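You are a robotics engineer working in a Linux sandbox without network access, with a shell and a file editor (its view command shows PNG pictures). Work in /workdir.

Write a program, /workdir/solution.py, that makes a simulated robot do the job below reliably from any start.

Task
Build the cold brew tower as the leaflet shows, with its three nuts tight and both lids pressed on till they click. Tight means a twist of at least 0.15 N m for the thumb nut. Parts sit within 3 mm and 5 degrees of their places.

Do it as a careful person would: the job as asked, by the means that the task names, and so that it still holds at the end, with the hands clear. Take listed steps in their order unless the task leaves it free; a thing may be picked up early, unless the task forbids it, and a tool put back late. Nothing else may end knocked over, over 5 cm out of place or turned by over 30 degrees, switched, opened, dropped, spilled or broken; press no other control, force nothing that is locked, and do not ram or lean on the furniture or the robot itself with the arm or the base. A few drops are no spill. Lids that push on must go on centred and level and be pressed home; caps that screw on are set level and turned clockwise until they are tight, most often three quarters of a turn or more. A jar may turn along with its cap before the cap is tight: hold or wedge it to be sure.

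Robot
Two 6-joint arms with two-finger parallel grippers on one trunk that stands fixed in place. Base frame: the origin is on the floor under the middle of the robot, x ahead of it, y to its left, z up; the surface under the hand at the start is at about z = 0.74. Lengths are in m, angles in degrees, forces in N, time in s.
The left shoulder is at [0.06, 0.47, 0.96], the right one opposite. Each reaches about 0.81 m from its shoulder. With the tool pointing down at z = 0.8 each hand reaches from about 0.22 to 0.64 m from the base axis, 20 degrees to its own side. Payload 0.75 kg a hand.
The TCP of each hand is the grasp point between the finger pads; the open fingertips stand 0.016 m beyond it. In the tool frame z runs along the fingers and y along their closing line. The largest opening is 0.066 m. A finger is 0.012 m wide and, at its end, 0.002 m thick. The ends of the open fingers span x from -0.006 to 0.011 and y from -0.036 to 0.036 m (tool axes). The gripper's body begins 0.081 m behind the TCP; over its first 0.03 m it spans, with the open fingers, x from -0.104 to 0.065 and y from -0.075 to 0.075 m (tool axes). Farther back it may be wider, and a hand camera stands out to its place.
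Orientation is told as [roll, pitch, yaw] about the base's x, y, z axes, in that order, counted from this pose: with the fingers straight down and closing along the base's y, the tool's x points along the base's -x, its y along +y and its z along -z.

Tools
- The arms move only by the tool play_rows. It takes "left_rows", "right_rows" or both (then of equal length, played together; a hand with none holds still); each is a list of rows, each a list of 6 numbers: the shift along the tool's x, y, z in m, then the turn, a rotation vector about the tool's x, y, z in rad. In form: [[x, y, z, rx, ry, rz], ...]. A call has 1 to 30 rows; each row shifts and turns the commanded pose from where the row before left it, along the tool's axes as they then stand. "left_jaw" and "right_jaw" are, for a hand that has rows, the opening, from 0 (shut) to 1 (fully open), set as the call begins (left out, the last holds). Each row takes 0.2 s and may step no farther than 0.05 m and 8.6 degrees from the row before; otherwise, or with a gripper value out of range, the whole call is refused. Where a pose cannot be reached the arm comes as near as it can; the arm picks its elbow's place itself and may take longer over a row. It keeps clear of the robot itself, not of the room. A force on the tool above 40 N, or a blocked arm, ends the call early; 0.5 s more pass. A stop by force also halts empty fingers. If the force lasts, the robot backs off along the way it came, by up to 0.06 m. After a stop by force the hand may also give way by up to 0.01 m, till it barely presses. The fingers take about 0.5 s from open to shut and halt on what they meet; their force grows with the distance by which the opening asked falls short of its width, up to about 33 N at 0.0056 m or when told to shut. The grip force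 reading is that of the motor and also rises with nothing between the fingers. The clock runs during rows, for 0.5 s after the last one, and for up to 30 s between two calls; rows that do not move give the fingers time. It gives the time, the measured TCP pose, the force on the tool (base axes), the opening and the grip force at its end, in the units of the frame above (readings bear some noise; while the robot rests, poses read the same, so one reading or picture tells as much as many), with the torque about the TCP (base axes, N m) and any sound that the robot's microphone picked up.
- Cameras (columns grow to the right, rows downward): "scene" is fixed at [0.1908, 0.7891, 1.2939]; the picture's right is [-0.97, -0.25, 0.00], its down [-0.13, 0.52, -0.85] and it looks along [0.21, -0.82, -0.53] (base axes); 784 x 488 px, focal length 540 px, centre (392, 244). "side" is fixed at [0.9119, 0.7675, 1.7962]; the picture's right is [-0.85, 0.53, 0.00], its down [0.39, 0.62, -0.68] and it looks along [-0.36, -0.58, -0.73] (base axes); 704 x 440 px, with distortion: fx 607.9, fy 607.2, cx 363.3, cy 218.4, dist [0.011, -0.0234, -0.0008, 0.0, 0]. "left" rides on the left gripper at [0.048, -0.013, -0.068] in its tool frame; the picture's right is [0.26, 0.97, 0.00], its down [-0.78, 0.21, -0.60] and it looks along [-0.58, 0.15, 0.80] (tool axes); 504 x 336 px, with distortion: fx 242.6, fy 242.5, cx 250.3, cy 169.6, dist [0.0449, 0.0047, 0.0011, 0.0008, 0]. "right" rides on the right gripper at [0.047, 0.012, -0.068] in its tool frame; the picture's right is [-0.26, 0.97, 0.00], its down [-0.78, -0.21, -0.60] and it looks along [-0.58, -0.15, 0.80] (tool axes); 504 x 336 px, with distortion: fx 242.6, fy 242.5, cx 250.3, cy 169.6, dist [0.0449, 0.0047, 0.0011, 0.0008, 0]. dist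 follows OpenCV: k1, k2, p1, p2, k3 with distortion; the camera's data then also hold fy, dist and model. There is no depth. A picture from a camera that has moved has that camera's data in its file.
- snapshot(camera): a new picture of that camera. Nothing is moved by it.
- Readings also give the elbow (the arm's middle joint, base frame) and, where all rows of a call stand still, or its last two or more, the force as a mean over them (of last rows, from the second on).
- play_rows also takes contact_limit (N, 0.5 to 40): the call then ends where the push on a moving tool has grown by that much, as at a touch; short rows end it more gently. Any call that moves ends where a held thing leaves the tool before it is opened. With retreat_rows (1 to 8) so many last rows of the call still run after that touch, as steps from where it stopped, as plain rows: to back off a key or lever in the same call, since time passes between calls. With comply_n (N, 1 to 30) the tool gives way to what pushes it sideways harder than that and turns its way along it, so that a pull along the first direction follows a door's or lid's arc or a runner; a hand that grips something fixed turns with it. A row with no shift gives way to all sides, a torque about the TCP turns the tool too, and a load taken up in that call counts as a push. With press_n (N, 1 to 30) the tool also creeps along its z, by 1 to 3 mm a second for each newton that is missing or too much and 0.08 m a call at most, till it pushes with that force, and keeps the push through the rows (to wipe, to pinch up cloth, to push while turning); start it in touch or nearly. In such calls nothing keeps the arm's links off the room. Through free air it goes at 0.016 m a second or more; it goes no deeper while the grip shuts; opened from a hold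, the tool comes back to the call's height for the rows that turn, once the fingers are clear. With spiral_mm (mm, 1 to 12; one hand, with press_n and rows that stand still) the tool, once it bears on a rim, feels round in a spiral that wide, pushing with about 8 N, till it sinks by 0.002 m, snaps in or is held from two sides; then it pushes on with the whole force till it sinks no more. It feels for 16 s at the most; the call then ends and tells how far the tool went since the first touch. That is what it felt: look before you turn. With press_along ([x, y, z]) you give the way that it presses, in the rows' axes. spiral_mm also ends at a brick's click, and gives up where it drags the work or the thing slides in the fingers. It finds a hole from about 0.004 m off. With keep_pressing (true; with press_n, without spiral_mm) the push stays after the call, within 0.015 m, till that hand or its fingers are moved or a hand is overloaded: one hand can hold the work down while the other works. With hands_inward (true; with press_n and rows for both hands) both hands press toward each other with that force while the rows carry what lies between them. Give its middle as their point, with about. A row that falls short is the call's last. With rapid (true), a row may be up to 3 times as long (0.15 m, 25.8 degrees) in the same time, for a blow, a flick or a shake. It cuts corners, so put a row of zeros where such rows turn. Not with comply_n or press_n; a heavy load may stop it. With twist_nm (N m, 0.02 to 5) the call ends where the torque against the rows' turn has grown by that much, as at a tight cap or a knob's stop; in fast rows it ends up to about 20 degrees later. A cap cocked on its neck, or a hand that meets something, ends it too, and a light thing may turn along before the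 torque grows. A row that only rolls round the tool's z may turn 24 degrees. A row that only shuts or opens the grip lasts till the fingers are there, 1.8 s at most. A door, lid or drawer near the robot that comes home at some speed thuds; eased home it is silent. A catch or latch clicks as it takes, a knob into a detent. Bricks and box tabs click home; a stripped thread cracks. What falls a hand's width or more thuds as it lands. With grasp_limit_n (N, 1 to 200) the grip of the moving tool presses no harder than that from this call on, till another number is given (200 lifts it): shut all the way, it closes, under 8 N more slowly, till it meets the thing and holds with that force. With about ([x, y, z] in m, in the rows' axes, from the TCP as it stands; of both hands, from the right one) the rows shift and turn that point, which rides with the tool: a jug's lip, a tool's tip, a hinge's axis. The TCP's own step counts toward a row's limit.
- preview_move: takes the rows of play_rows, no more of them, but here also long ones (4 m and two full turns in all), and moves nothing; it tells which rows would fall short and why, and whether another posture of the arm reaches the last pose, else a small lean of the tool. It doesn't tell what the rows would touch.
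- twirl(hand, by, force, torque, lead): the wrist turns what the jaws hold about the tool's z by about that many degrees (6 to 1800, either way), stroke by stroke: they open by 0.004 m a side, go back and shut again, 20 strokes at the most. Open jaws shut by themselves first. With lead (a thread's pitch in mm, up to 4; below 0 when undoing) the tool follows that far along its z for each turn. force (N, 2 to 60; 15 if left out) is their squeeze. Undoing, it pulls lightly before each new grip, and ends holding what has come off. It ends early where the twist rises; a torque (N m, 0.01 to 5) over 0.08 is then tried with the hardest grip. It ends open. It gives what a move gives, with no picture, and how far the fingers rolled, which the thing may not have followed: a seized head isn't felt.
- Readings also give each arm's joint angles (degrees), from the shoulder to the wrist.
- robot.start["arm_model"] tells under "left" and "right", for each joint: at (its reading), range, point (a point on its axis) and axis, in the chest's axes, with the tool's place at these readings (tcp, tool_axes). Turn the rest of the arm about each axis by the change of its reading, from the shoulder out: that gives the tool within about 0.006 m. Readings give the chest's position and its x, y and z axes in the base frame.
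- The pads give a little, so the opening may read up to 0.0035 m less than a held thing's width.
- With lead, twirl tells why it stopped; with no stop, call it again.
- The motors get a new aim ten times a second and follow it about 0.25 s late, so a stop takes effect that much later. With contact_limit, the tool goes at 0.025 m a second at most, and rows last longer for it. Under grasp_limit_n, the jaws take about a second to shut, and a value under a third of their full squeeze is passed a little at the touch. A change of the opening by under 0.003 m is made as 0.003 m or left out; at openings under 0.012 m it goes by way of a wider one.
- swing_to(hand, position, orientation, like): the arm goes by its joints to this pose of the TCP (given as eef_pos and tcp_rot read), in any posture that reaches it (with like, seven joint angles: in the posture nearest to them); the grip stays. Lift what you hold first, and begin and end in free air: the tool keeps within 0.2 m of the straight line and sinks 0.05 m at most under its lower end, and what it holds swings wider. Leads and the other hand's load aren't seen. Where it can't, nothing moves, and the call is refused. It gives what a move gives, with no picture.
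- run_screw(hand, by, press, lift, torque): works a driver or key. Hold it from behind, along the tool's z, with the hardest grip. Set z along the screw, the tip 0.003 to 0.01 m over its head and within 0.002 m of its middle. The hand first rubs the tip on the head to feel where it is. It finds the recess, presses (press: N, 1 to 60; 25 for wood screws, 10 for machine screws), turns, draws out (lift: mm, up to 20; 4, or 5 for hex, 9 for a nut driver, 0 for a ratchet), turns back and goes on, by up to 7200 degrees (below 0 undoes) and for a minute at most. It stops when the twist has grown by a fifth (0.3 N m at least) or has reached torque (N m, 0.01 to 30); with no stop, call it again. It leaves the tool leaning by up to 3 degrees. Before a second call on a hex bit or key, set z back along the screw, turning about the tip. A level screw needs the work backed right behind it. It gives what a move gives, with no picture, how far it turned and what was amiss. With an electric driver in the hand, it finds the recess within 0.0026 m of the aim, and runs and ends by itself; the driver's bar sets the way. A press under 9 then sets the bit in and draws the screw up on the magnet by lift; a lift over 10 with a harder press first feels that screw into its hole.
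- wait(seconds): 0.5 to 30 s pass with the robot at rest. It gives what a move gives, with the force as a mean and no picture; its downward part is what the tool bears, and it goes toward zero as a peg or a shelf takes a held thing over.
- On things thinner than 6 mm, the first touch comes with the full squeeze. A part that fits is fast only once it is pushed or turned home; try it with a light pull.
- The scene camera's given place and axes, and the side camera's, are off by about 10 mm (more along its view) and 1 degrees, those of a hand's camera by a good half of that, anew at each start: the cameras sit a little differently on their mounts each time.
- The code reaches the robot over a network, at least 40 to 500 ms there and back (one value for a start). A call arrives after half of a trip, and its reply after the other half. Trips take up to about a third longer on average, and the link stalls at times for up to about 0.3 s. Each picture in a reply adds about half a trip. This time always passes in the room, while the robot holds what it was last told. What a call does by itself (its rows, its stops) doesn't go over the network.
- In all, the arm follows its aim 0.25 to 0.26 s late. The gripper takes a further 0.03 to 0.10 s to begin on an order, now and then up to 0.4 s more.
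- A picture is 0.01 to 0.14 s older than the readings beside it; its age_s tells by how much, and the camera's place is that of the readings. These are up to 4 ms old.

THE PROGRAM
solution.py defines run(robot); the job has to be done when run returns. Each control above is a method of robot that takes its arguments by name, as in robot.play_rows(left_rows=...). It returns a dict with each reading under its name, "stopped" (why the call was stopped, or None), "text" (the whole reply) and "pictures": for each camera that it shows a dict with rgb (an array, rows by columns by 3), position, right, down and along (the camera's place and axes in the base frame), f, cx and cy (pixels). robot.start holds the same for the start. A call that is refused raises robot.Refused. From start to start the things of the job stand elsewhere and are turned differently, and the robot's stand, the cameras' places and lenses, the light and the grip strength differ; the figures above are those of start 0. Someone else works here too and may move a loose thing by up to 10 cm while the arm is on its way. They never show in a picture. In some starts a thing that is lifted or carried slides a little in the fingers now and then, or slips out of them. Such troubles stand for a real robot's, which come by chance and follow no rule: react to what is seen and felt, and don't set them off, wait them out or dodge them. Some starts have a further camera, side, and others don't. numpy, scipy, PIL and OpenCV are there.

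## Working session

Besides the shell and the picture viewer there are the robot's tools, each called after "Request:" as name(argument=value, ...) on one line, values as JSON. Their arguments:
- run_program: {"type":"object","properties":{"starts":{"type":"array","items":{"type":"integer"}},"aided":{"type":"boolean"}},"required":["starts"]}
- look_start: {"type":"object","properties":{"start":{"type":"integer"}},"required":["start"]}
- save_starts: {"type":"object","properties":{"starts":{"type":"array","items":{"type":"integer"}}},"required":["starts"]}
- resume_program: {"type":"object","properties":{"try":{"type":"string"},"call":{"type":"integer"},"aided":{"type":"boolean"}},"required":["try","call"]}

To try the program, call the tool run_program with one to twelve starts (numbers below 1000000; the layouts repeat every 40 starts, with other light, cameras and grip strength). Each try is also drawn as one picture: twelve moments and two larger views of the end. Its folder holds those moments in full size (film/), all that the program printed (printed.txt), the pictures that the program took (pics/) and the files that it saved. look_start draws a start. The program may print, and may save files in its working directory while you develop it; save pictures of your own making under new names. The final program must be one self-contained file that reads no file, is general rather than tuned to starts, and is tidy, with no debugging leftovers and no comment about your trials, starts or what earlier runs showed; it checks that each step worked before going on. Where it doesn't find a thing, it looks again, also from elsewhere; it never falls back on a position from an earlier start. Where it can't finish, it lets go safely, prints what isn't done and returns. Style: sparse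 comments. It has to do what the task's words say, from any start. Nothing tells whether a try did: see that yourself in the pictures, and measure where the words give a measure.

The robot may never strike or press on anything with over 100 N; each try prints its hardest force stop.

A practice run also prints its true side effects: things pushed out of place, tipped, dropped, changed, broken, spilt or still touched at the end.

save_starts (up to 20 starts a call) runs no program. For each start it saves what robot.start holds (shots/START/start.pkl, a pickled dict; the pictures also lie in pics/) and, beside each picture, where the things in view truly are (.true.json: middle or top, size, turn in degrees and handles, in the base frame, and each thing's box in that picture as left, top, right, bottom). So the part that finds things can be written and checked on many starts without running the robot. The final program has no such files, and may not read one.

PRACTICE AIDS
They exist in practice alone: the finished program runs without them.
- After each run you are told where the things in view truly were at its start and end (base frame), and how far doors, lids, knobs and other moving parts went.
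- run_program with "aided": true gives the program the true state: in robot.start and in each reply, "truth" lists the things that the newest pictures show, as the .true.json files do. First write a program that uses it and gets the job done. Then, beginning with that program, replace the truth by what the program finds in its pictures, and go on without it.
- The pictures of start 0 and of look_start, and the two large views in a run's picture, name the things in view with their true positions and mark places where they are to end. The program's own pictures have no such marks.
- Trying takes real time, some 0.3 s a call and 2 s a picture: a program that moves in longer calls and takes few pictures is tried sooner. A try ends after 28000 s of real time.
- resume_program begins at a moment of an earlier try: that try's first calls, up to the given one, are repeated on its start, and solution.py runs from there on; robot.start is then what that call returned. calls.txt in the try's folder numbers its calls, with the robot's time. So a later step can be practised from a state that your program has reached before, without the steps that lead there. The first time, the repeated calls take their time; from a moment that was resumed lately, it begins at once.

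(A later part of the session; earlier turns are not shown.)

Request:
run_program(starts=[1,3,5,7,11,14,17,20,26,31], aided=true)

```text
start 1: the program ran to its end; ended at 182 s after 96 calls; force stops 0; side effects: none; picture: runs/014_start1/film.png
truly, at the start (base frame, m): tower base middle [0.388, 0.057, 0.858], turned -83.0 degrees; bamboo sleeve middle [0.557, 0.472, 0.792], turned 90.0 degrees; bamboo sleeve middle [0.558, 0.422, 0.792], turned 90.0 degrees; bamboo sleeve middle [0.558, 0.372, 0.792], turned 90.0 degrees; bamboo sleeve middle [0.559, 0.322, 0.792], turned 90.0 degrees; bamboo sleeve middle [0.559, 0.272, 0.792], turned 90.0 degrees; bamboo sleeve middle [0.559, 0.222, 0.792], turned 90.0 degrees; round shelf middle [0.351, 0.424, 0.759], turned -90.0 degrees; round shelf middle [0.352, 0.266, 0.759], turned -90.0 degrees; cork coaster middle [0.31, -0.137, 0.751], turned -1.0 degrees; coffee beaker middle [0.556, -0.144, 0.775], turned -45.0 degrees; narrow brew cup middle [0.568, -0.297, 0.777], turned -98.0 degrees; filter disc middle [0.656, -0.367, 0.771], turned 79.0 degrees; wide water tank middle [0.458, -0.446, 0.776], turned -79.0 degrees; drip needle middle [0.45, -0.363, 0.789], turned 90.0 degrees; thumb nut middle [0.478, 0.426, 0.754], turned 90.0 degrees
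truly, at the end (base frame, m): tower base middle [0.388, 0.057, 0.858], turned -83.0 degrees; bamboo sleeve middle [0.557, 0.472, 0.792], turned 90.0 degrees; bamboo sleeve middle [0.558, 0.422, 0.792], turned 90.0 degrees; bamboo sleeve middle [0.558, 0.372, 0.792], turned 90.0 degrees; bamboo sleeve middle [0.559, 0.322, 0.792], turned 90.0 degrees; bamboo sleeve middle [0.559, 0.272, 0.792], turned 90.0 degrees; bamboo sleeve middle [0.559, 0.222, 0.792], turned 90.0 degrees; round shelf middle [0.351, 0.424, 0.759], turned -90.0 degrees; round shelf middle [0.352, 0.266, 0.759], turned -90.0 degrees; cork coaster middle [0.31, -0.137, 0.751], turned -1.0 degrees; coffee beaker middle [0.556, -0.144, 0.775], turned -45.0 degrees; narrow brew cup middle [0.568, -0.297, 0.777], turned -98.0 degrees; filter disc middle [0.656, -0.367, 0.771], turned 79.0 degrees; wide water tank middle [0.458, -0.446, 0.776], turned -79.0 degrees; drip needle middle [0.45, -0.363, 0.789], turned 90.0 degrees; thumb nut middle [0.478, 0.426, 0.754], turned 90.0 degrees
[96 181] real 138 cpu 9

start 3: the program ran to its end; ended at 160 s after 97 calls; force stops 0; side effects: none; picture: runs/014_start3/film.png
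truly, at the start (base frame, m): tower base middle [0.474, -0.136, 0.858], turned 124.0 degrees; bamboo sleeve middle [0.57, 0.322, 0.792], turned 89.0 degrees; bamboo sleeve middle [0.569, 0.272, 0.792], turned 89.0 degrees; bamboo sleeve middle [0.567, 0.222, 0.792], turned 89.0 degrees; bamboo sleeve middle [0.566, 0.172, 0.792], turned 89.0 degrees; bamboo sleeve middle [0.565, 0.122, 0.792], turned 89.0 degrees; bamboo sleeve middle [0.564, 0.072, 0.792], turned 89.0 degrees; round shelf middle [0.362, 0.281, 0.759], turned -91.0 degrees; round shelf middle [0.358, 0.123, 0.759], turned -91.0 degrees; cork coaster middle [0.324, -0.33, 0.751], turned 88.0 degrees; coffee beaker middle [0.684, -0.473, 0.77], turned -10.0 degrees; narrow brew cup middle [0.539, -0.328, 0.777], turned -41.0 degrees; filter disc middle [0.42, -0.448, 0.776], turned 47.0 degrees; wide water tank middle [0.494, -0.511, 0.781], turned 4.0 degrees; drip needle middle [0.436, -0.533, 0.789], turned 88.0 degrees; thumb nut middle [0.489, 0.279, 0.754], turned 89.0 degrees
truly, at the end (base frame, m): tower base middle [0.474, -0.136, 0.858], turned 124.0 degrees; bamboo sleeve middle [0.57, 0.322, 0.792], turned 89.0 degrees; bamboo sleeve middle [0.569, 0.272, 0.792], turned 89.0 degrees; bamboo sleeve middle [0.567, 0.222, 0.792], turned 89.0 degrees; bamboo sleeve middle [0.566, 0.172, 0.792], turned 89.0 degrees; bamboo sleeve middle [0.565, 0.122, 0.792], turned 89.0 degrees; bamboo sleeve middle [0.564, 0.072, 0.792], turned 89.0 degrees; round shelf middle [0.362, 0.281, 0.759], turned -91.0 degrees; round shelf middle [0.358, 0.123, 0.759], turned -91.0 degrees; cork coaster middle [0.324, -0.33, 0.751], turned 88.0 degrees; coffee beaker middle [0.684, -0.473, 0.77], turned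 -10.0 degrees; narrow brew cup middle [0.539, -0.328, 0.777], turned -41.0 degrees; filter disc middle [0.42, -0.448, 0.776], turned 47.0 degrees; wide water tank middle [0.494, -0.511, 0.781], turned 4.0 degrees; drip needle middle [0.436, -0.533, 0.789], turned 88.0 degrees; thumb nut middle [0.489, 0.279, 0.754], turned 89.0 degrees
[97 160] real 121 cpu 9

start 5: the program ran to its end; ended at 161 s after 93 calls; force stops 0; side effects: none; picture: runs/014_start5/film.png
truly, at the start (base frame, m): tower base middle [0.482, -0.131, 0.858], turned 23.0 degrees; bamboo sleeve middle [0.565, 0.3, 0.792], turned 90.0 degrees; bamboo sleeve middle [0.565, 0.25, 0.792], turned 90.0 degrees; bamboo sleeve middle [0.565, 0.2, 0.792], turned 90.0 degrees; bamboo sleeve middle [0.565, 0.15, 0.792], turned 90.0 degrees; bamboo sleeve middle [0.565, 0.1, 0.792], turned 90.0 degrees; bamboo sleeve middle [0.565, 0.05, 0.792], turned 90.0 degrees; round shelf middle [0.358, 0.254, 0.759], turned -90.0 degrees; round shelf middle [0.358, 0.096, 0.759], turned -90.0 degrees; cork coaster middle [0.332, -0.314, 0.751], turned 64.0 degrees; coffee beaker middle [0.577, -0.294, 0.775], turned -40.0 degrees; narrow brew cup middle [0.659, -0.417, 0.772], turned 27.0 degrees; filter disc middle [0.392, -0.393, 0.776], turned 7.0 degrees; wide water tank middle [0.533, -0.513, 0.781], turned -103.0 degrees; drip needle middle [0.45, -0.526, 0.789], turned 91.0 degrees; thumb nut middle [0.485, 0.255, 0.754], turned 90.0 degrees
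truly, at the end (base frame, m): tower base middle [0.482, -0.131, 0.858], turned 23.0 degrees; bamboo sleeve middle [0.565, 0.3, 0.792], turned 90.0 degrees; bamboo sleeve middle [0.565, 0.25, 0.792], turned 90.0 degrees; bamboo sleeve middle [0.565, 0.2, 0.792], turned 90.0 degrees; bamboo sleeve middle [0.565, 0.15, 0.792], turned 90.0 degrees; bamboo sleeve middle [0.565, 0.1, 0.792], turned 90.0 degrees; bamboo sleeve middle [0.565, 0.05, 0.792], turned 90.0 degrees; round shelf middle [0.358, 0.254, 0.759], turned -90.0 degrees; round shelf middle [0.358, 0.096, 0.759], turned -90.0 degrees; cork coaster middle [0.332, -0.314, 0.751], turned 64.0 degrees; coffee beaker middle [0.577, -0.294, 0.775], turned -40.0 degrees; narrow brew cup middle [0.659, -0.417, 0.772], turned 27.0 degrees; filter disc middle [0.392, -0.393, 0.776], turned 7.0 degrees; wide water tank middle [0.533, -0.513, 0.781], turned -103.0 degrees; drip needle middle [0.45, -0.526, 0.789], turned 91.0 degrees; thumb nut middle [0.485, 0.255, 0.754], turned 90.0 degrees
[93 161] real 118 cpu 9

start 7: the program ran to its end; ended at 169 s after 94 calls; force stops 0; side effects: none; picture: runs/014_start7/film.png
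truly, at the start (base frame, m): tower base middle [0.497, -0.025, 0.858], turned -125.0 degrees; bamboo sleeve middle [0.609, 0.401, 0.792], turned 90.0 degrees; bamboo sleeve middle [0.609, 0.351, 0.792], turned 90.0 degrees; bamboo sleeve middle [0.609, 0.301, 0.792], turned 90.0 degrees; bamboo sleeve middle [0.609, 0.251, 0.792], turned 90.0 degrees; bamboo sleeve middle [0.609, 0.201, 0.792], turned 90.0 degrees; bamboo sleeve middle [0.609, 0.151, 0.792], turned 90.0 degrees; round shelf middle [0.402, 0.355, 0.759], turned -90.0 degrees; round shelf middle [0.402, 0.197, 0.759], turned -90.0 degrees; cork coaster middle [0.411, -0.394, 0.751], turned -3.0 degrees; coffee beaker middle [0.721, -0.377, 0.77], turned 87.0 degrees; narrow brew cup middle [0.576, -0.347, 0.777], turned -151.0 degrees; filter disc middle [0.49, -0.279, 0.776], turned -154.0 degrees; wide water tank middle [0.614, -0.439, 0.781], turned -92.0 degrees; drip needle middle [0.49, -0.409, 0.789], turned 90.0 degrees; thumb nut middle [0.529, 0.356, 0.754], turned 90.0 degrees
truly, at the end (base frame, m): tower base middle [0.497, -0.025, 0.858], turned -125.0 degrees; bamboo sleeve middle [0.609, 0.401, 0.792], turned 90.0 degrees; bamboo sleeve middle [0.609, 0.351, 0.792], turned 90.0 degrees; bamboo sleeve middle [0.609, 0.301, 0.792], turned 90.0 degrees; bamboo sleeve middle [0.609, 0.251, 0.792], turned 90.0 degrees; bamboo sleeve middle [0.609, 0.201, 0.792], turned 90.0 degrees; bamboo sleeve middle [0.609, 0.151, 0.792], turned 90.0 degrees; round shelf middle [0.402, 0.355, 0.759], turned -90.0 degrees; round shelf middle [0.402, 0.197, 0.759], turned -90.0 degrees; cork coaster middle [0.411, -0.394, 0.751], turned -3.0 degrees; coffee beaker middle [0.721, -0.377, 0.77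], turned 87.0 degrees; narrow brew cup middle [0.576, -0.347, 0.777], turned -151.0 degrees; filter disc middle [0.49, -0.279, 0.776], turned -154.0 degrees; wide water tank middle [0.614, -0.439, 0.781], turned -92.0 degrees; drip needle middle [0.49, -0.409, 0.789], turned 90.0 degrees; thumb nut middle [0.529, 0.356, 0.754], turned 90.0 degrees
[94 168] real 131 cpu 9

start 11: the program ran to its end; ended at 159 s after 95 calls; force stops 0; side effects: none; picture: runs/014_start11/film.png
truly, at the start (base frame, m): tower base middle [0.449, -0.136, 0.858], turned 44.0 degrees; bamboo sleeve middle [0.599, 0.302, 0.792], turned 90.0 degrees; bamboo sleeve middle [0.599, 0.252, 0.792], turned 90.0 degrees; bamboo sleeve middle [0.599, 0.202, 0.792], turned 90.0 degrees; bamboo sleeve middle [0.599, 0.152, 0.792], turned 90.0 degrees; bamboo sleeve middle [0.599, 0.102, 0.792], turned 90.0 degrees; bamboo sleeve middle [0.599, 0.052, 0.792], turned 90.0 degrees; round shelf middle [0.392, 0.256, 0.759], turned -90.0 degrees; round shelf middle [0.392, 0.098, 0.759], turned -90.0 degrees; cork coaster middle [0.407, -0.329, 0.751], turned -165.0 degrees; coffee beaker middle [0.569, -0.311, 0.775], turned 35.0 degrees; narrow brew cup middle [0.731, -0.434, 0.772], turned 162.0 degrees; filter disc middle [0.471, -0.425, 0.776], turned -74.0 degrees; wide water tank middle [0.44, -0.615, 0.776], turned 155.0 degrees; drip needle middle [0.5, -0.513, 0.789], turned 90.0 degrees; thumb nut middle [0.519, 0.257, 0.754], turned 90.0 degrees
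truly, at the end (base frame, m): tower base middle [0.449, -0.136, 0.858], turned 44.0 degrees; bamboo sleeve middle [0.599, 0.302, 0.792], turned 90.0 degrees; bamboo sleeve middle [0.599, 0.252, 0.792], turned 90.0 degrees; bamboo sleeve middle [0.599, 0.202, 0.792], turned 90.0 degrees; bamboo sleeve middle [0.599, 0.152, 0.792], turned 90.0 degrees; bamboo sleeve middle [0.599, 0.102, 0.792], turned 90.0 degrees; bamboo sleeve middle [0.599, 0.052, 0.792], turned 90.0 degrees; round shelf middle [0.392, 0.256, 0.759], turned -90.0 degrees; round shelf middle [0.392, 0.098, 0.759], turned -90.0 degrees; cork coaster middle [0.407, -0.329, 0.751], turned -165.0 degrees; coffee beaker middle [0.569, -0.311, 0.775], turned 35.0 degrees; narrow brew cup middle [0.731, -0.434, 0.772], turned 162.0 degrees; filter disc middle [0.471, -0.425, 0.776], turned -74.0 degrees; wide water tank middle [0.44, -0.615, 0.776], turned 155.0 degrees; drip needle middle [0.5, -0.513, 0.789], turned 90.0 degrees; thumb nut middle [0.519, 0.257, 0.754], turned 90.0 degrees
[95 159] real 121 cpu 9

start 14: the program ran to its end; ended at 155 s after 94 calls; force stops 0; side effects: none; picture: runs/014_start14/film.png
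truly, at the start (base frame, m): tower base middle [0.391, -0.173, 0.858], turned -158.0 degrees; bamboo sleeve middle [0.565, 0.25, 0.792], turned 90.0 degrees; bamboo sleeve middle [0.565, 0.2, 0.792], turned 90.0 degrees; bamboo sleeve middle [0.565, 0.15, 0.792], turned 90.0 degrees; bamboo sleeve middle [0.565, 0.1, 0.792], turned 90.0 degrees; bamboo sleeve middle [0.565, 0.05, 0.792], turned 90.0 degrees; bamboo sleeve middle [0.565, 0.0, 0.792], turned 90.0 degrees; round shelf middle [0.358, 0.204, 0.759], turned -90.0 degrees; round shelf middle [0.358, 0.046, 0.759], turned -90.0 degrees; cork coaster middle [0.361, -0.382, 0.751], turned 138.0 degrees; coffee beaker middle [0.571, -0.365, 0.775], turned -151.0 degrees; narrow brew cup middle [0.547, -0.445, 0.777], turned 51.0 degrees; filter disc middle [0.46, -0.436, 0.776], turned -23.0 degrees; wide water tank middle [0.461, -0.657, 0.776], turned -107.0 degrees; drip needle middle [0.446, -0.559, 0.789], turned 90.0 degrees; thumb nut middle [0.485, 0.205, 0.754], turned 90.0 degrees
truly, at the end (base frame, m): tower base middle [0.391, -0.173, 0.858], turned -158.0 degrees; bamboo sleeve middle [0.565, 0.25, 0.792], turned 90.0 degrees; bamboo sleeve middle [0.565, 0.2, 0.792], turned 90.0 degrees; bamboo sleeve middle [0.565, 0.15, 0.792], turned 90.0 degrees; bamboo sleeve middle [0.565, 0.1, 0.792], turned 90.0 degrees; bamboo sleeve middle [0.565, 0.05, 0.792], turned 90.0 degrees; bamboo sleeve middle [0.565, 0.0, 0.792], turned 90.0 degrees; round shelf middle [0.358, 0.204, 0.759], turned -90.0 degrees; round shelf middle [0.358, 0.046, 0.759], turned -90.0 degrees; cork coaster middle [0.361, -0.382, 0.751], turned 138.0 degrees; coffee beaker middle [0.571, -0.365, 0.775], turned -151.0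 degrees; narrow brew cup middle [0.547, -0.445, 0.777], turned 51.0 degrees; filter disc middle [0.46, -0.436, 0.776], turned -23.0 degrees; wide water tank middle [0.461, -0.657, 0.776], turned -107.0 degrees; drip needle middle [0.446, -0.559, 0.789], turned 90.0 degrees; thumb nut middle [0.485, 0.205, 0.754], turned 90.0 degrees
[94 155] real 123 cpu 9

start 17: the program ran to its end; ended at 169 s after 93 calls; force stops 0; side effects: none; picture: runs/014_start17/film.png
truly, at the start (base frame, m): tower base middle [0.439, -0.027, 0.858], turned 116.0 degrees; bamboo sleeve middle [0.614, 0.415, 0.792], turned 88.0 degrees; bamboo sleeve middle [0.612, 0.365, 0.792], turned 88.0 degrees; bamboo sleeve middle [0.61, 0.315, 0.792], turned 88.0 degrees; bamboo sleeve middle [0.608, 0.265, 0.792], turned 88.0 degrees; bamboo sleeve middle [0.606, 0.215, 0.792], turned 88.0 degrees; bamboo sleeve middle [0.604, 0.165, 0.792], turned 88.0 degrees; round shelf middle [0.406, 0.378, 0.759], turned -92.0 degrees; round shelf middle [0.399, 0.22, 0.759], turned -92.0 degrees; cork coaster middle [0.331, -0.218, 0.751], turned -155.0 degrees; coffee beaker middle [0.578, -0.257, 0.775], turned 86.0 degrees; narrow brew cup middle [0.712, -0.295, 0.772], turned -118.0 degrees; filter disc middle [0.496, -0.31, 0.776], turned 25.0 degrees; wide water tank middle [0.592, -0.397, 0.781], turned -167.0 degrees; drip needle middle [0.483, -0.424, 0.789], turned 90.0 degrees; thumb nut middle [0.533, 0.374, 0.754], turned 88.0 degrees
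truly, at the end (base frame, m): tower base middle [0.439, -0.027, 0.858], turned 116.0 degrees; bamboo sleeve middle [0.614, 0.415, 0.792], turned 88.0 degrees; bamboo sleeve middle [0.612, 0.365, 0.792], turned 88.0 degrees; bamboo sleeve middle [0.61, 0.315, 0.792], turned 88.0 degrees; bamboo sleeve middle [0.608, 0.265, 0.792], turned 88.0 degrees; bamboo sleeve middle [0.606, 0.215, 0.792], turned 88.0 degrees; bamboo sleeve middle [0.604, 0.165, 0.792], turned 88.0 degrees; round shelf middle [0.406, 0.378, 0.759], turned -92.0 degrees; round shelf middle [0.399, 0.22, 0.759], turned -92.0 degrees; cork coaster middle [0.331, -0.218, 0.751], turned -155.0 degrees; coffee beaker middle [0.578, -0.257, 0.775], turned 86.0 degrees; narrow brew cup middle [0.712, -0.295, 0.772], turned -118.0 degrees; filter disc middle [0.496, -0.31, 0.776], turned 25.0 degrees; wide water tank middle [0.592, -0.397, 0.781], turned -167.0 degrees; drip needle middle [0.483, -0.424, 0.789], turned 90.0 degrees; thumb nut middle [0.533, 0.374, 0.754], turned 88.0 degrees
[93 168] real 130 cpu 9

start 20: the program ran to its end; ended at 183 s after 93 calls; force stops 0; side effects: none; picture: runs/014_start20/film.png
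truly, at the start (base frame, m): tower base middle [0.57, 0.004, 0.858], turned -109.0 degrees; bamboo sleeve middle [0.605, 0.405, 0.792], turned 88.0 degrees; bamboo sleeve middle [0.603, 0.355, 0.792], turned 88.0 degrees; bamboo sleeve middle [0.601, 0.305, 0.792], turned 88.0 degrees; bamboo sleeve middle [0.599, 0.255, 0.792], turned 88.0 degrees; bamboo sleeve middle [0.596, 0.205, 0.792], turned 88.0 degrees; bamboo sleeve middle [0.594, 0.155, 0.792], turned 88.0 degrees; round shelf middle [0.396, 0.368, 0.759], turned -92.0 degrees; round shelf middle [0.389, 0.21, 0.759], turned -92.0 degrees; cork coaster middle [0.402, -0.188, 0.751], turned 167.0 degrees; coffee beaker middle [0.565, -0.225, 0.775], turned -18.0 degrees; narrow brew cup middle [0.727, -0.271, 0.772], turned 108.0 degrees; filter disc middle [0.426, -0.303, 0.776], turned -69.0 degrees; wide water tank middle [0.685, -0.512, 0.776], turned 113.0 degrees; drip needle middle [0.479, -0.402, 0.789], turned 90.0 degrees; thumb nut middle [0.523, 0.363, 0.754], turned 88.0 degrees
truly, at the end (base frame, m): tower base middle [0.57, 0.004, 0.858], turned -109.0 degrees; bamboo sleeve middle [0.605, 0.405, 0.792], turned 88.0 degrees; bamboo sleeve middle [0.603, 0.355, 0.792], turned 88.0 degrees; bamboo sleeve middle [0.601, 0.305, 0.792], turned 88.0 degrees; bamboo sleeve middle [0.599, 0.255, 0.792], turned 88.0 degrees; bamboo sleeve middle [0.596, 0.205, 0.792], turned 88.0 degrees; bamboo sleeve middle [0.594, 0.155, 0.792], turned 88.0 degrees; round shelf middle [0.396, 0.368, 0.759], turned -92.0 degrees; round shelf middle [0.389, 0.21, 0.759], turned -92.0 degrees; cork coaster middle [0.402, -0.188, 0.751], turned 167.0 degrees; coffee beaker middle [0.565, -0.225, 0.775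], turned -18.0 degrees; narrow brew cup middle [0.727, -0.271, 0.772], turned 108.0 degrees; filter disc middle [0.426, -0.303, 0.776], turned -69.0 degrees; wide water tank middle [0.685, -0.512, 0.776], turned 113.0 degrees; drip needle middle [0.479, -0.402, 0.789], turned 90.0 degrees; thumb nut middle [0.523, 0.363, 0.754], turned 88.0 degrees
[93 182] real 136 cpu 9

start 26: the program ran to its end; ended at 184 s after 94 calls; force stops 0; side effects: none; picture: runs/014_start26/film.png
truly, at the start (base frame, m): tower base middle [0.475, -0.117, 0.858], turned 27.0 degrees; bamboo sleeve middle [0.597, 0.314, 0.792], turned 93.0 degrees; bamboo sleeve middle [0.6, 0.264, 0.792], turned 93.0 degrees; bamboo sleeve middle [0.602, 0.214, 0.792], turned 93.0 degrees; bamboo sleeve middle [0.604, 0.164, 0.792], turned 93.0 degrees; bamboo sleeve middle [0.607, 0.115, 0.792], turned 93.0 degrees; bamboo sleeve middle [0.609, 0.065, 0.792], turned 93.0 degrees; round shelf middle [0.393, 0.259, 0.759], turned -87.0 degrees; round shelf middle [0.4, 0.101, 0.759], turned -87.0 degrees; cork coaster middle [0.41, -0.315, 0.751], turned 19.0 degrees; coffee beaker middle [0.592, -0.321, 0.775], turned 88.0 degrees; narrow brew cup middle [0.729, -0.469, 0.772], turned 52.0 degrees; filter disc middle [0.498, -0.398, 0.776], turned -82.0 degrees; wide water tank middle [0.528, -0.598, 0.776], turned -35.0 degrees; drip needle middle [0.487, -0.517, 0.789], turned 88.0 degrees; thumb nut middle [0.52, 0.266, 0.754], turned 93.0 degrees
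truly, at the end (base frame, m): tower base middle [0.475, -0.117, 0.858], turned 27.0 degrees; bamboo sleeve middle [0.597, 0.314, 0.792], turned 93.0 degrees; bamboo sleeve middle [0.6, 0.264, 0.792], turned 93.0 degrees; bamboo sleeve middle [0.602, 0.214, 0.792], turned 93.0 degrees; bamboo sleeve middle [0.604, 0.164, 0.792], turned 93.0 degrees; bamboo sleeve middle [0.607, 0.115, 0.792], turned 93.0 degrees; bamboo sleeve middle [0.609, 0.065, 0.792], turned 93.0 degrees; round shelf middle [0.393, 0.259, 0.759], turned -87.0 degrees; round shelf middle [0.4, 0.101, 0.759], turned -87.0 degrees; cork coaster middle [0.41, -0.315, 0.751], turned 19.0 degrees; coffee beaker middle [0.592, -0.321, 0.775], turned 88.0 degrees; narrow brew cup middle [0.729, -0.469, 0.772], turned 52.0 degrees; filter disc middle [0.498, -0.398, 0.776], turned -82.0 degrees; wide water tank middle [0.528, -0.598, 0.776], turned -35.0 degrees; drip needle middle [0.487, -0.517, 0.789], turned 88.0 degrees; thumb nut middle [0.52, 0.266, 0.754], turned 93.0 degrees
[94 183] real 138 cpu 9

start 31: the program ran to its end; ended at 168 s after 94 calls; force stops 0; side effects: none; picture: runs/014_start31/film.png
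truly, at the start (base frame, m): tower base middle [0.443, 0.031, 0.858], turned 58.0 degrees; bamboo sleeve middle [0.551, 0.462, 0.792], turned 92.0 degrees; bamboo sleeve middle [0.552, 0.412, 0.792], turned 92.0 degrees; bamboo sleeve middle [0.554, 0.362, 0.792], turned 92.0 degrees; bamboo sleeve middle [0.555, 0.312, 0.792], turned 92.0 degrees; bamboo sleeve middle [0.556, 0.262, 0.792], turned 92.0 degrees; bamboo sleeve middle [0.558, 0.212, 0.792], turned 92.0 degrees; round shelf middle [0.345, 0.41, 0.759], turned -88.0 degrees; round shelf middle [0.349, 0.252, 0.759], turned -88.0 degrees; cork coaster middle [0.3, -0.152, 0.751], turned -51.0 degrees; coffee beaker middle [0.683, -0.306, 0.77], turned -124.0 degrees; narrow brew cup middle [0.677, -0.229, 0.772], turned -95.0 degrees; filter disc middle [0.472, -0.279, 0.776], turned -1.0 degrees; wide water tank middle [0.486, -0.177, 0.781], turned -80.0 degrees; drip needle middle [0.45, -0.364, 0.789], turned 90.0 degrees; thumb nut middle [0.472, 0.415, 0.754], turned 92.0 degrees
truly, at the end (base frame, m): tower base middle [0.443, 0.031, 0.858], turned 58.0 degrees; bamboo sleeve middle [0.551, 0.462, 0.792], turned 92.0 degrees; bamboo sleeve middle [0.552, 0.412, 0.792], turned 92.0 degrees; bamboo sleeve middle [0.554, 0.362, 0.792], turned 92.0 degrees; bamboo sleeve middle [0.555, 0.312, 0.792], turned 92.0 degrees; bamboo sleeve middle [0.556, 0.262, 0.792], turned 92.0 degrees; bamboo sleeve middle [0.558, 0.212, 0.792], turned 92.0 degrees; round shelf middle [0.345, 0.41, 0.759], turned -88.0 degrees; round shelf middle [0.349, 0.252, 0.759], turned -88.0 degrees; cork coaster middle [0.3, -0.152, 0.751], turned -51.0 degrees; coffee beaker middle [0.683, -0.306, 0.77], turned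 -124.0 degrees; narrow brew cup middle [0.677, -0.229, 0.772], turned -95.0 degrees; filter disc middle [0.472, -0.279, 0.776], turned -1.0 degrees; wide water tank middle [0.486, -0.177, 0.781], turned -80.0 degrees; drip needle middle [0.45, -0.364, 0.789], turned 90.0 degrees; thumb nut middle [0.472, 0.415, 0.754], turned 92.0 degrees
[94 168] real 131 cpu 8
```

```bash
cd /workdir; for f in runs/014*/say.txt; do head -1 $f | cut -c1-200; done
```

```text
[56 107] (array([ 0.75, -0.05,  0.87]), array([ 0.86,  0.1 , -0.5 ])) [1.11 2.18 1.94 2.64 2.8  1.62]
[56 94] (array([ 0.78, -0.13,  0.87]), array([ 0.86,  0.06, -0.5 ])) [1.6  1.79 1.55 1.79 1.96 1.44]
[56 95] (array([ 0.74, -0.22,  0.88]), array([ 0.87,  0.03, -0.49])) [1.31 1.44 1.87 1.74 2.55 1.44]
[56 102] (array([0.79, 0.06, 0.87]), array([ 0.86,  0.07, -0.51])) [1.83 1.79 1.6  4.52 2.67 2.35]
[56 111] (array([0.79, 0.02, 0.87]), array([ 0.86,  0.06, -0.5 ])) [1.41 2.06 1.37 3.2  2.86 1.91]
[56 109] (array([ 0.77, -0.07,  0.88]), array([ 0.87, -0.03, -0.5 ])) [1.23 1.41 1.2  2.39 1.49 1.26]
[56 90] (array([ 0.75, -0.17,  0.88]), array([ 0.87, -0.02, -0.5 ])) [1.06 1.17 1.22 2.28 1.48 1.67]
[56 101] (array([0.74, 0.12, 0.88]), array([ 0.86, -0.11, -0.5 ])) [2.07 2.68 1.95 2.52 2.58 2.21]
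[56 98] (array([ 0.73, -0.03,  0.88]), array([ 0.86, -0.08, -0.51])) [1.73 2.03 1.38 4.47 2.86 2.28]
[56 101] (array([0.8 , 0.01, 0.88]), array([ 0.85,  0.17, -0.5 ])) [0.94 1.17 1.04 1.07 1.66 0.87]
```

```bash
cd /workdir; ls; ls src dev runs; wc -l src/*.py; cat src/a_kin.py src/b_space.py
```

```text
__pycache__
dev
pics
runs
shots
solution.py
src
start0
t_geo.py
t_list.py
dev:
a1.py
a2.py
a3.py
a4.py
a5.py
a6.py
a7.py
base.py
c1.pkl
c1.py
c2.py
c3.py
c4.py
c5.py
cal0.py
chk1.py
design.py
dry.py
ex2.py
ex3.py
ex4.py
fake0.py
fr1.py
fr2.py
harness.py
kin.py
lib.py
mk.sh
mont.py
plot.py
pre.py
sfm0.py
sfm1.py
sfm2.py
sfm2_005_start0.pkl
sfm3.py
sfm3_005_start0.pkl
sfm4.py
sfm4_005_start0.pkl
sfm5.py
sfm_005_start0.pkl
t_cal.py
v1.py
v2.py
v3.py
v4.py
v5.py
v6.py
x1.py
x2.py
x3.py
x4.py
x5.py

runs:
003_start0
004_start0
005_start0
006_start0
007_start0
008_start14
008_start20
008_start23
008_start8
009_start23
010_start23
011_start23
011_start8
012_start23
013_start8
014_start1
014_start11
014_start14
014_start17
014_start20
014_start26
014_start3
014_start31
014_start5
014_start7

src:
a_kin.py
b_space.py
c_arm.py
d_view.py
e_parts.py
f_fit.py
h_bench.py
  183 src/a_kin.py
  150 src/b_space.py
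  165 src/c_arm.py
  255 src/d_view.py
   85 src/e_parts.py
  148 src/f_fit.py
   79 src/h_bench.py
 1065 total
"""Builds the cold brew tower with two arms, guided by the hand cameras."""
import functools
import itertools

import cv2
import numpy as np
from scipy import ndimage, sparse
from scipy.spatial import ConvexHull, cKDTree
from scipy.spatial.transform import Rotation

MM = 0.001
DEG = np.pi / 180
UP = np.array([0.0, 0.0, 1.0])
TABLE, TRAY = 0.74, 0.745


class Trouble(Exception):
    pass


class Halted(Trouble):
    pass


# ---------------------------------------------------------------- kinematics

SHOULDER = {"left": np.array([0.06, 0.47, 0.96]), "right": np.array([0.06, -0.47, 0.96])}
SENSE = {"left": np.array([-1, 1, 1, -1, 1, -1.0]), "right": np.ones(6)}
UPPER_ARM, FOREARM, HAND = np.array([0.05955, 0.0, 0.3]), 0.3, 0.19974
LOWEST = np.radians([-110, -60, 22, -160, -80, -162])
HIGHEST = np.radians([110, 66, 160, 160, 119, 162])
DOWN = np.diag([-1.0, 1.0, -1.0])


def norm(v):
    return np.linalg.norm(v, axis=-1)


def unit(v):
    return v / norm(v)[..., None]


def turn(axis, angle):
    c, s = np.cos(angle), np.sin(angle)
    i, j = (axis + 1) % 3, (axis + 2) % 3
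    m = np.zeros(np.shape(angle) + (3, 3))
    m[..., axis, axis] = 1
    m[..., i, i], m[..., j, j], m[..., j, i], m[..., i, j] = c, c, s, -s
    return m


def from_rotvec(v):
    return Rotation.from_rotvec(v).as_matrix()


def to_rotvec(m):
    return Rotation.from_matrix(m).as_rotvec()


def frame(rotation=None, position=(0, 0, 0)):
    rotation = np.eye(3) if rotation is None else rotation
    t = np.zeros(np.broadcast_shapes(rotation.shape[:-2], np.shape(position)[:-1]) + (4, 4))
    t[..., :3, :3], t[..., :3, 3], t[..., 3, 3] = rotation, position, 1
    return t


def inverse(t):
    return np.linalg.inv(t)


def carry(t, points):
    return np.asarray(points) @ np.swapaxes(t[..., :3, :3], -1, -2) + (
        t[..., None, :3, 3] if t.ndim > 2 else t[:3, 3])


def shifted(t, shift):
    return frame(t[..., :3, :3], t[..., :3, 3] + shift)


def heading(angle):
    return np.array([np.cos(angle), np.sin(angle), 0.0])


def bearing(v):
    return np.arctan2(v[1], v[0])


def wrap(angle, period=2 * np.pi):
    return (angle + period / 2) % period - period / 2


def aim(azimuth, tilt, roll=0.0):
    """Tool axes with the fingers leaning by tilt from straight down towards azimuth."""
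    return turn(2, azimuth) @ turn(1, -tilt) @ DOWN @ turn(2, roll)


def links(hand, q):
    """The tool's pose, a point on each joint's axis, and the axes."""
    q = np.asarray(q)
    waist = turn(2, q[..., 0])
    upper = waist @ turn(1, q[..., 1])
    fore = upper @ turn(1, q[..., 2])
    rolled = fore @ turn(2, q[..., 3])
    tool = rolled @ turn(1, q[..., 4]) @ turn(2, q[..., 5])
    elbow = SHOULDER[hand] + upper @ UPPER_ARM
    wrist = elbow + FOREARM * fore[..., 2]
    shoulder = SHOULDER[hand] + 0 * elbow
    points = np.stack([shoulder, shoulder, elbow, wrist, wrist, wrist], -2)
    axes = np.stack([waist[..., 2], waist[..., 1], waist[..., 1], fore[..., 2], rolled[..., 1], tool[..., 2]], -2)
    return frame(tool, wrist + HAND * tool[..., 2]), points, axes


def forward(hand, q):
    return links(hand, q)[0]


def jacobian(hand, q, point=None):
    pose, points, axes = links(hand, q)
    point = pose[:3, 3] if point is None else point
    return np.hstack([np.cross(axes, point - points), axes]).T


def joints(hand, pose, like=None):
    """Elbow-up joint angles for a pose, the wrist as near to like as it gets; None out of reach."""
    r = pose[:3, :3]
    w = pose[:3, 3] - HAND * r[:, 2] - SHOULDER[hand]
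    d, upper = norm(w), norm(UPPER_ARM)
    if not 0.1 < d < upper + FOREARM:
        return None
    slope = np.arctan2(np.hypot(w[0], w[1]), w[2])
    q0 = bearing(w)
    q1 = slope - np.arccos((upper**2 + d * d - FOREARM**2) / (2 * upper * d)) - np.arctan2(UPPER_ARM[0], UPPER_ARM[2])
    q2 = slope + np.arccos((FOREARM**2 + d * d - upper**2) / (2 * FOREARM * d)) - q1
    m = (turn(2, q0) @ turn(1, q1 + q2)).T @ r
    near = 0.0 if like is None else like[3]
    q3 = near + wrap(np.arctan2(m[1, 2], m[0, 2]) - near, np.pi)
    m = turn(2, q3).T @ m
    q4 = np.arctan2(m[0, 2], m[2, 2])
    m = turn(1, q4).T @ m
    q5 = np.arctan2(m[1, 0], m[0, 0])
    return np.array([q0, q1, q2, q3, q4, q5 if like is None else like[5] + wrap(q5 - like[5])])


def gravity_torque(hand, q):
    pose, points, axes = links(hand, q)
    elbow, wrist, along = points[..., 2, :], points[..., 3, :], pose[..., :3, 2]
    masses = [(0.8, (SHOULDER[hand] + elbow) / 2, 2), (0.7, 0.39 * elbow + 0.61 * wrist, 3),
              (0.75, wrist + 0.084 * along, 5)]
    return sum(-9.81 * mass * np.cross(axes, centre[..., None, :] - points)[..., 2] * (np.arange(6) < count)
               for mass, centre, count in masses)


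def blend(start, end, count):
    """Poses evenly spaced from start (left out) to end."""
    t = np.arange(1, count + 1)[:, None] / count
    spin = to_rotvec(end[:3, :3] @ start[:3, :3].T)
    return frame(from_rotvec(t * spin) @ start[:3, :3], start[:3, 3] + t * (end[:3, 3] - start[:3, 3]))


def twisted(pose, twist):
    """A pose shifted and turned in its own axes."""
    return pose @ frame(from_rotvec(twist[3:]), twist[:3])


def apart(a, b):
    """Distance and angle between two poses."""
    return norm(a[..., :3, 3] - b[..., :3, 3]), norm(to_rotvec(a[..., :3, :3] @ np.swapaxes(b[..., :3, :3], -1, -2)))


def trace(hand, poses, like=None):
    """Joint angles through a row of poses; None if one is out of reach."""
    path = []
    for pose in poses:
        like = joints(hand, pose, like)
        if like is None:
            return None
        path.append(like)


def leeway(path):
    """The least angle between a path and the ends of the joints' travel."""
    return min((path - LOWEST).min(), (HIGHEST - path).min())


# ---------------------------------------------------------------- clearance

# Cross-sections (z, x from, x to, y from, y to) in mm, in the axes of the right tool.
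FINGER = [(15.5, -1, 9, 0, 2), (0, -8, 13, 0, 10), (-20, -17, 20, 1, 19), (-40, -25, 27, 2, 25),
          (-55, -30, 29, 3, 28), (-81, -21, 20, 3, 28)]
PALM = [[(-79, -26, 24, -75, 75), (-100, -30, 27, -75, 75), (-109, -30, 20, -75, 75)],
        [(-106, -40, 14, -20, 20), (-145, -43, 24, -27, 27), (-228, -30, 30, -32, 32)],
        [(-68, 55, 59, 4, 24), (-79, 44, 66, 4, 24), (-91, 48, 54, 4, 24)],
        [(-79, 20, 50, 8, 20), (-88, 20, 50, 8, 20)],
        [(-98, -110, -104, -23, 23), (-116, -121, -56, -23, 23), (-123, -123, -56, -23, 23), (-139, -92, -78, -23, 23)],
        [(-113, -70, -38, -16, 16), (-134, -70, -38, -16, 16)]]
FULLY_OPEN = 0.066
LINK_RADIUS = 0.04


def pieces(hand, width):
    half = width / MM / 2
    fingers = [[(z, x0, x1, side * (half + y0), side * (half + y1)) for z, x0, x1, y0, y1 in FINGER] for side in (1, -1)]
    mirror = np.array([1, 1, 1, 1, 1] if hand == "right" else [1, 1, 1, -1, -1])
    return [np.array(piece) * mirror * MM for piece in fingers + PALM]


def spaced(a, b, step):
    return np.linspace(a, b, int(np.ceil(np.max(np.abs(np.subtract(b, a))) / step)) + 1)


def skin(sections, step):
    points = []
    levels = np.vstack([spaced(a, b, step)[1:] for a, b in zip(sections, sections[1:])])
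    for i, (z, x0, x1, y0, y1) in enumerate([sections[0], *levels]):
        x, y = np.meshgrid(spaced(x0, x1, step), spaced(y0, y1, step))
        outside = np.ones(x.shape, bool)
        outside[1:-1, 1:-1] = i in (0, len(levels))
        points.append(np.column_stack([x[outside], y[outside], np.full(outside.sum(), z)]))
    return np.vstack(points)


@functools.lru_cache(None)
def hand_points(hand, width_mm, fine):
    steps = [0.005, 0.005, 0.009, 0.014, 0.008, 0.01, 0.009, 0.01] if fine else [0.02] * 8
    return np.vstack([skin(piece, step) for piece, step in zip(pieces(hand, width_mm * MM), steps)])


@functools.lru_cache(None)
def hand_planes(hand, width_mm):
    return [ConvexHull(skin(piece, 1.0)).equations for piece in pieces(hand, width_mm * MM)]


def gap_to_rings(points, rings):
    """Distance from points to upright rings, each (x, y, inner radius, outer radius, low, high)."""
    if not len(rings):
        return np.ones(points.shape[:-1])
    x, y, z = np.moveaxis(points.astype(np.float32), -1, 0)[..., None]
    cx, cy, inner, outer, low, high = np.asarray(rings, np.float32).T
    r = np.sqrt((x - cx) ** 2 + (y - cy) ** 2)
    return np.maximum(np.maximum(r - outer, inner - r), np.maximum(z - high, low - z)).min(-1)


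def gap_to_segment(points, a, b):
    t = np.clip((points - a) @ (b - a) / ((b - a) @ (b - a)), 0, 1)
    return norm(points - a - t[..., None] * (b - a))


class Space:
    """What one arm has to keep clear of, as things stand now."""

    def __init__(self, arm, rings, leaflet, width=None, load=True, other=True):
        self.hand, self.leaflet = arm.hand, leaflet
        self.rings = np.array([[*SHOULDER[h][:2], 0, 0.085, 0, 0.99] for h in SHOULDER] + list(rings))
        self.points = {fine: arm.points(fine, width, load) for fine in (True, False)}
        self.other = other and cKDTree(carry(arm.partner.pose, arm.partner.points(True)))
        self.other_links = links(arm.partner.hand, arm.partner.q)[1][[0, 2, 3]]

    def gap(self, points):
        x, y, z = np.moveaxis(points, -1, 0)
        centre, normal = self.leaflet
        behind = np.maximum((centre - points) @ normal, np.maximum(z - 1.01, np.abs(y - centre[1]) - 0.24))
        gap = np.minimum(np.minimum(z - TABLE + 0.006, behind), np.maximum(x - 0.215, z - 0.84))
        near = norm(self.rings[:, :2] - points.reshape(-1, 3)[:, :2].mean(0)) < self.rings[:, 3] + 0.33
        gap = np.minimum(gap, gap_to_rings(points, self.rings[near]))
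        for a, b in zip(self.other_links, self.other_links[1:]):
            gap = np.minimum(gap, gap_to_segment(points, a, b) - LINK_RADIUS)
        if self.other:
            gap = np.minimum(gap, self.other.query(points, distance_upper_bound=0.08)[0])
        return gap

    def clearance(self, q, fine=True):
        tool, (shoulder, _, elbow, wrist, _, _), _ = links(self.hand, q)
        points = carry(tool, self.points[fine])
        forearm = self.gap(np.linspace(elbow, wrist, 10)).min() - LINK_RADIUS
        own = gap_to_segment(points, shoulder, elbow).min() - LINK_RADIUS
        return min(self.gap(points).min(), forearm, own)

    def free(self, a, b, margin):
        """Whether the joints can go straight from a to b."""
        lever = np.array([0.75, 0.75, 0.55, 0.2, 0.22, 0.12]) @ np.abs(b - a)
        t = 0.0
        while t < 1:
            q = a + t * (b - a)
            gap = self.clearance(q, False) - 0.012
            if gap < margin:
                gap = self.clearance(q)
            if gap < margin:
                return False
            t += max(min(gap, 0.06) - margin / 2, 0.008) / max(lever, 1e-6)
        return True

    def route(self, start, goal):
        """Corners of a free path for the joints, both ends included."""
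        ends = min(self.clearance(start), self.clearance(goal))
        margin = min(0.022, 0.8 * ends) if ends > 0 else ends - MM
        if self.free(start, goal, margin):
            return [start, goal]
        trees = [[[start]], [[goal]]]
        for tree, height in itertools.product(trees, (0.04, 0.1, 0.18, 0.27)):
            root = tree[0][0]
            for back in (0.0, 0.4, 1.0):
                pose = forward(self.hand, root)
                q = joints(self.hand, shifted(pose, height * (UP - back * heading(root[0]))), root)
                if q is not None and leeway(q) > 0 and self.free(root, q, margin):
                    tree.append([root, q])
                    break
        pairs = sorted(itertools.product(*trees), key=lambda pair: len(pair[0]) + len(pair[1]))
        for out, back in pairs[1:]:
            if self.free(out[-1], back[-1], margin):
                return out + back[::-1]
        return self.wander(trees, margin)

    def wander(self, trees, margin):
        rng = np.random.default_rng(0)
        for step in range(600):
            mine, theirs = trees[step % 2], trees[1 - step % 2]
            wish = rng.uniform(LOWEST, HIGHEST) * [0.7, 0.7, 0.9, 0.6, 1, 0.7]
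            branch = min(mine, key=lambda b: norm(b[-1] - wish))
            q = branch[-1] + (wish - branch[-1]) * min(1, rng.uniform(0.15, 1) / norm(wish - branch[-1]))
            if leeway(q) < 0 or not self.free(branch[-1], q, margin):
                continue
            mine.append(branch + [q])
            meeting = min(theirs, key=lambda b: norm(b[-1] - q))
            if self.free(q, meeting[-1], margin):
                path = (mine[-1] + meeting[::-1])[::-1 if step % 2 else 1]
                short = path[:1]
                while len(path) > 1:
                    path = path[next(i for i in range(len(path) - 1, 0, -1)
                                     if i == 1 or self.free(path[0], path[i], margin)):]
                    short.append(path[0])
                return short
        raise Trouble(f"no free way for the {self.hand} arm")
```

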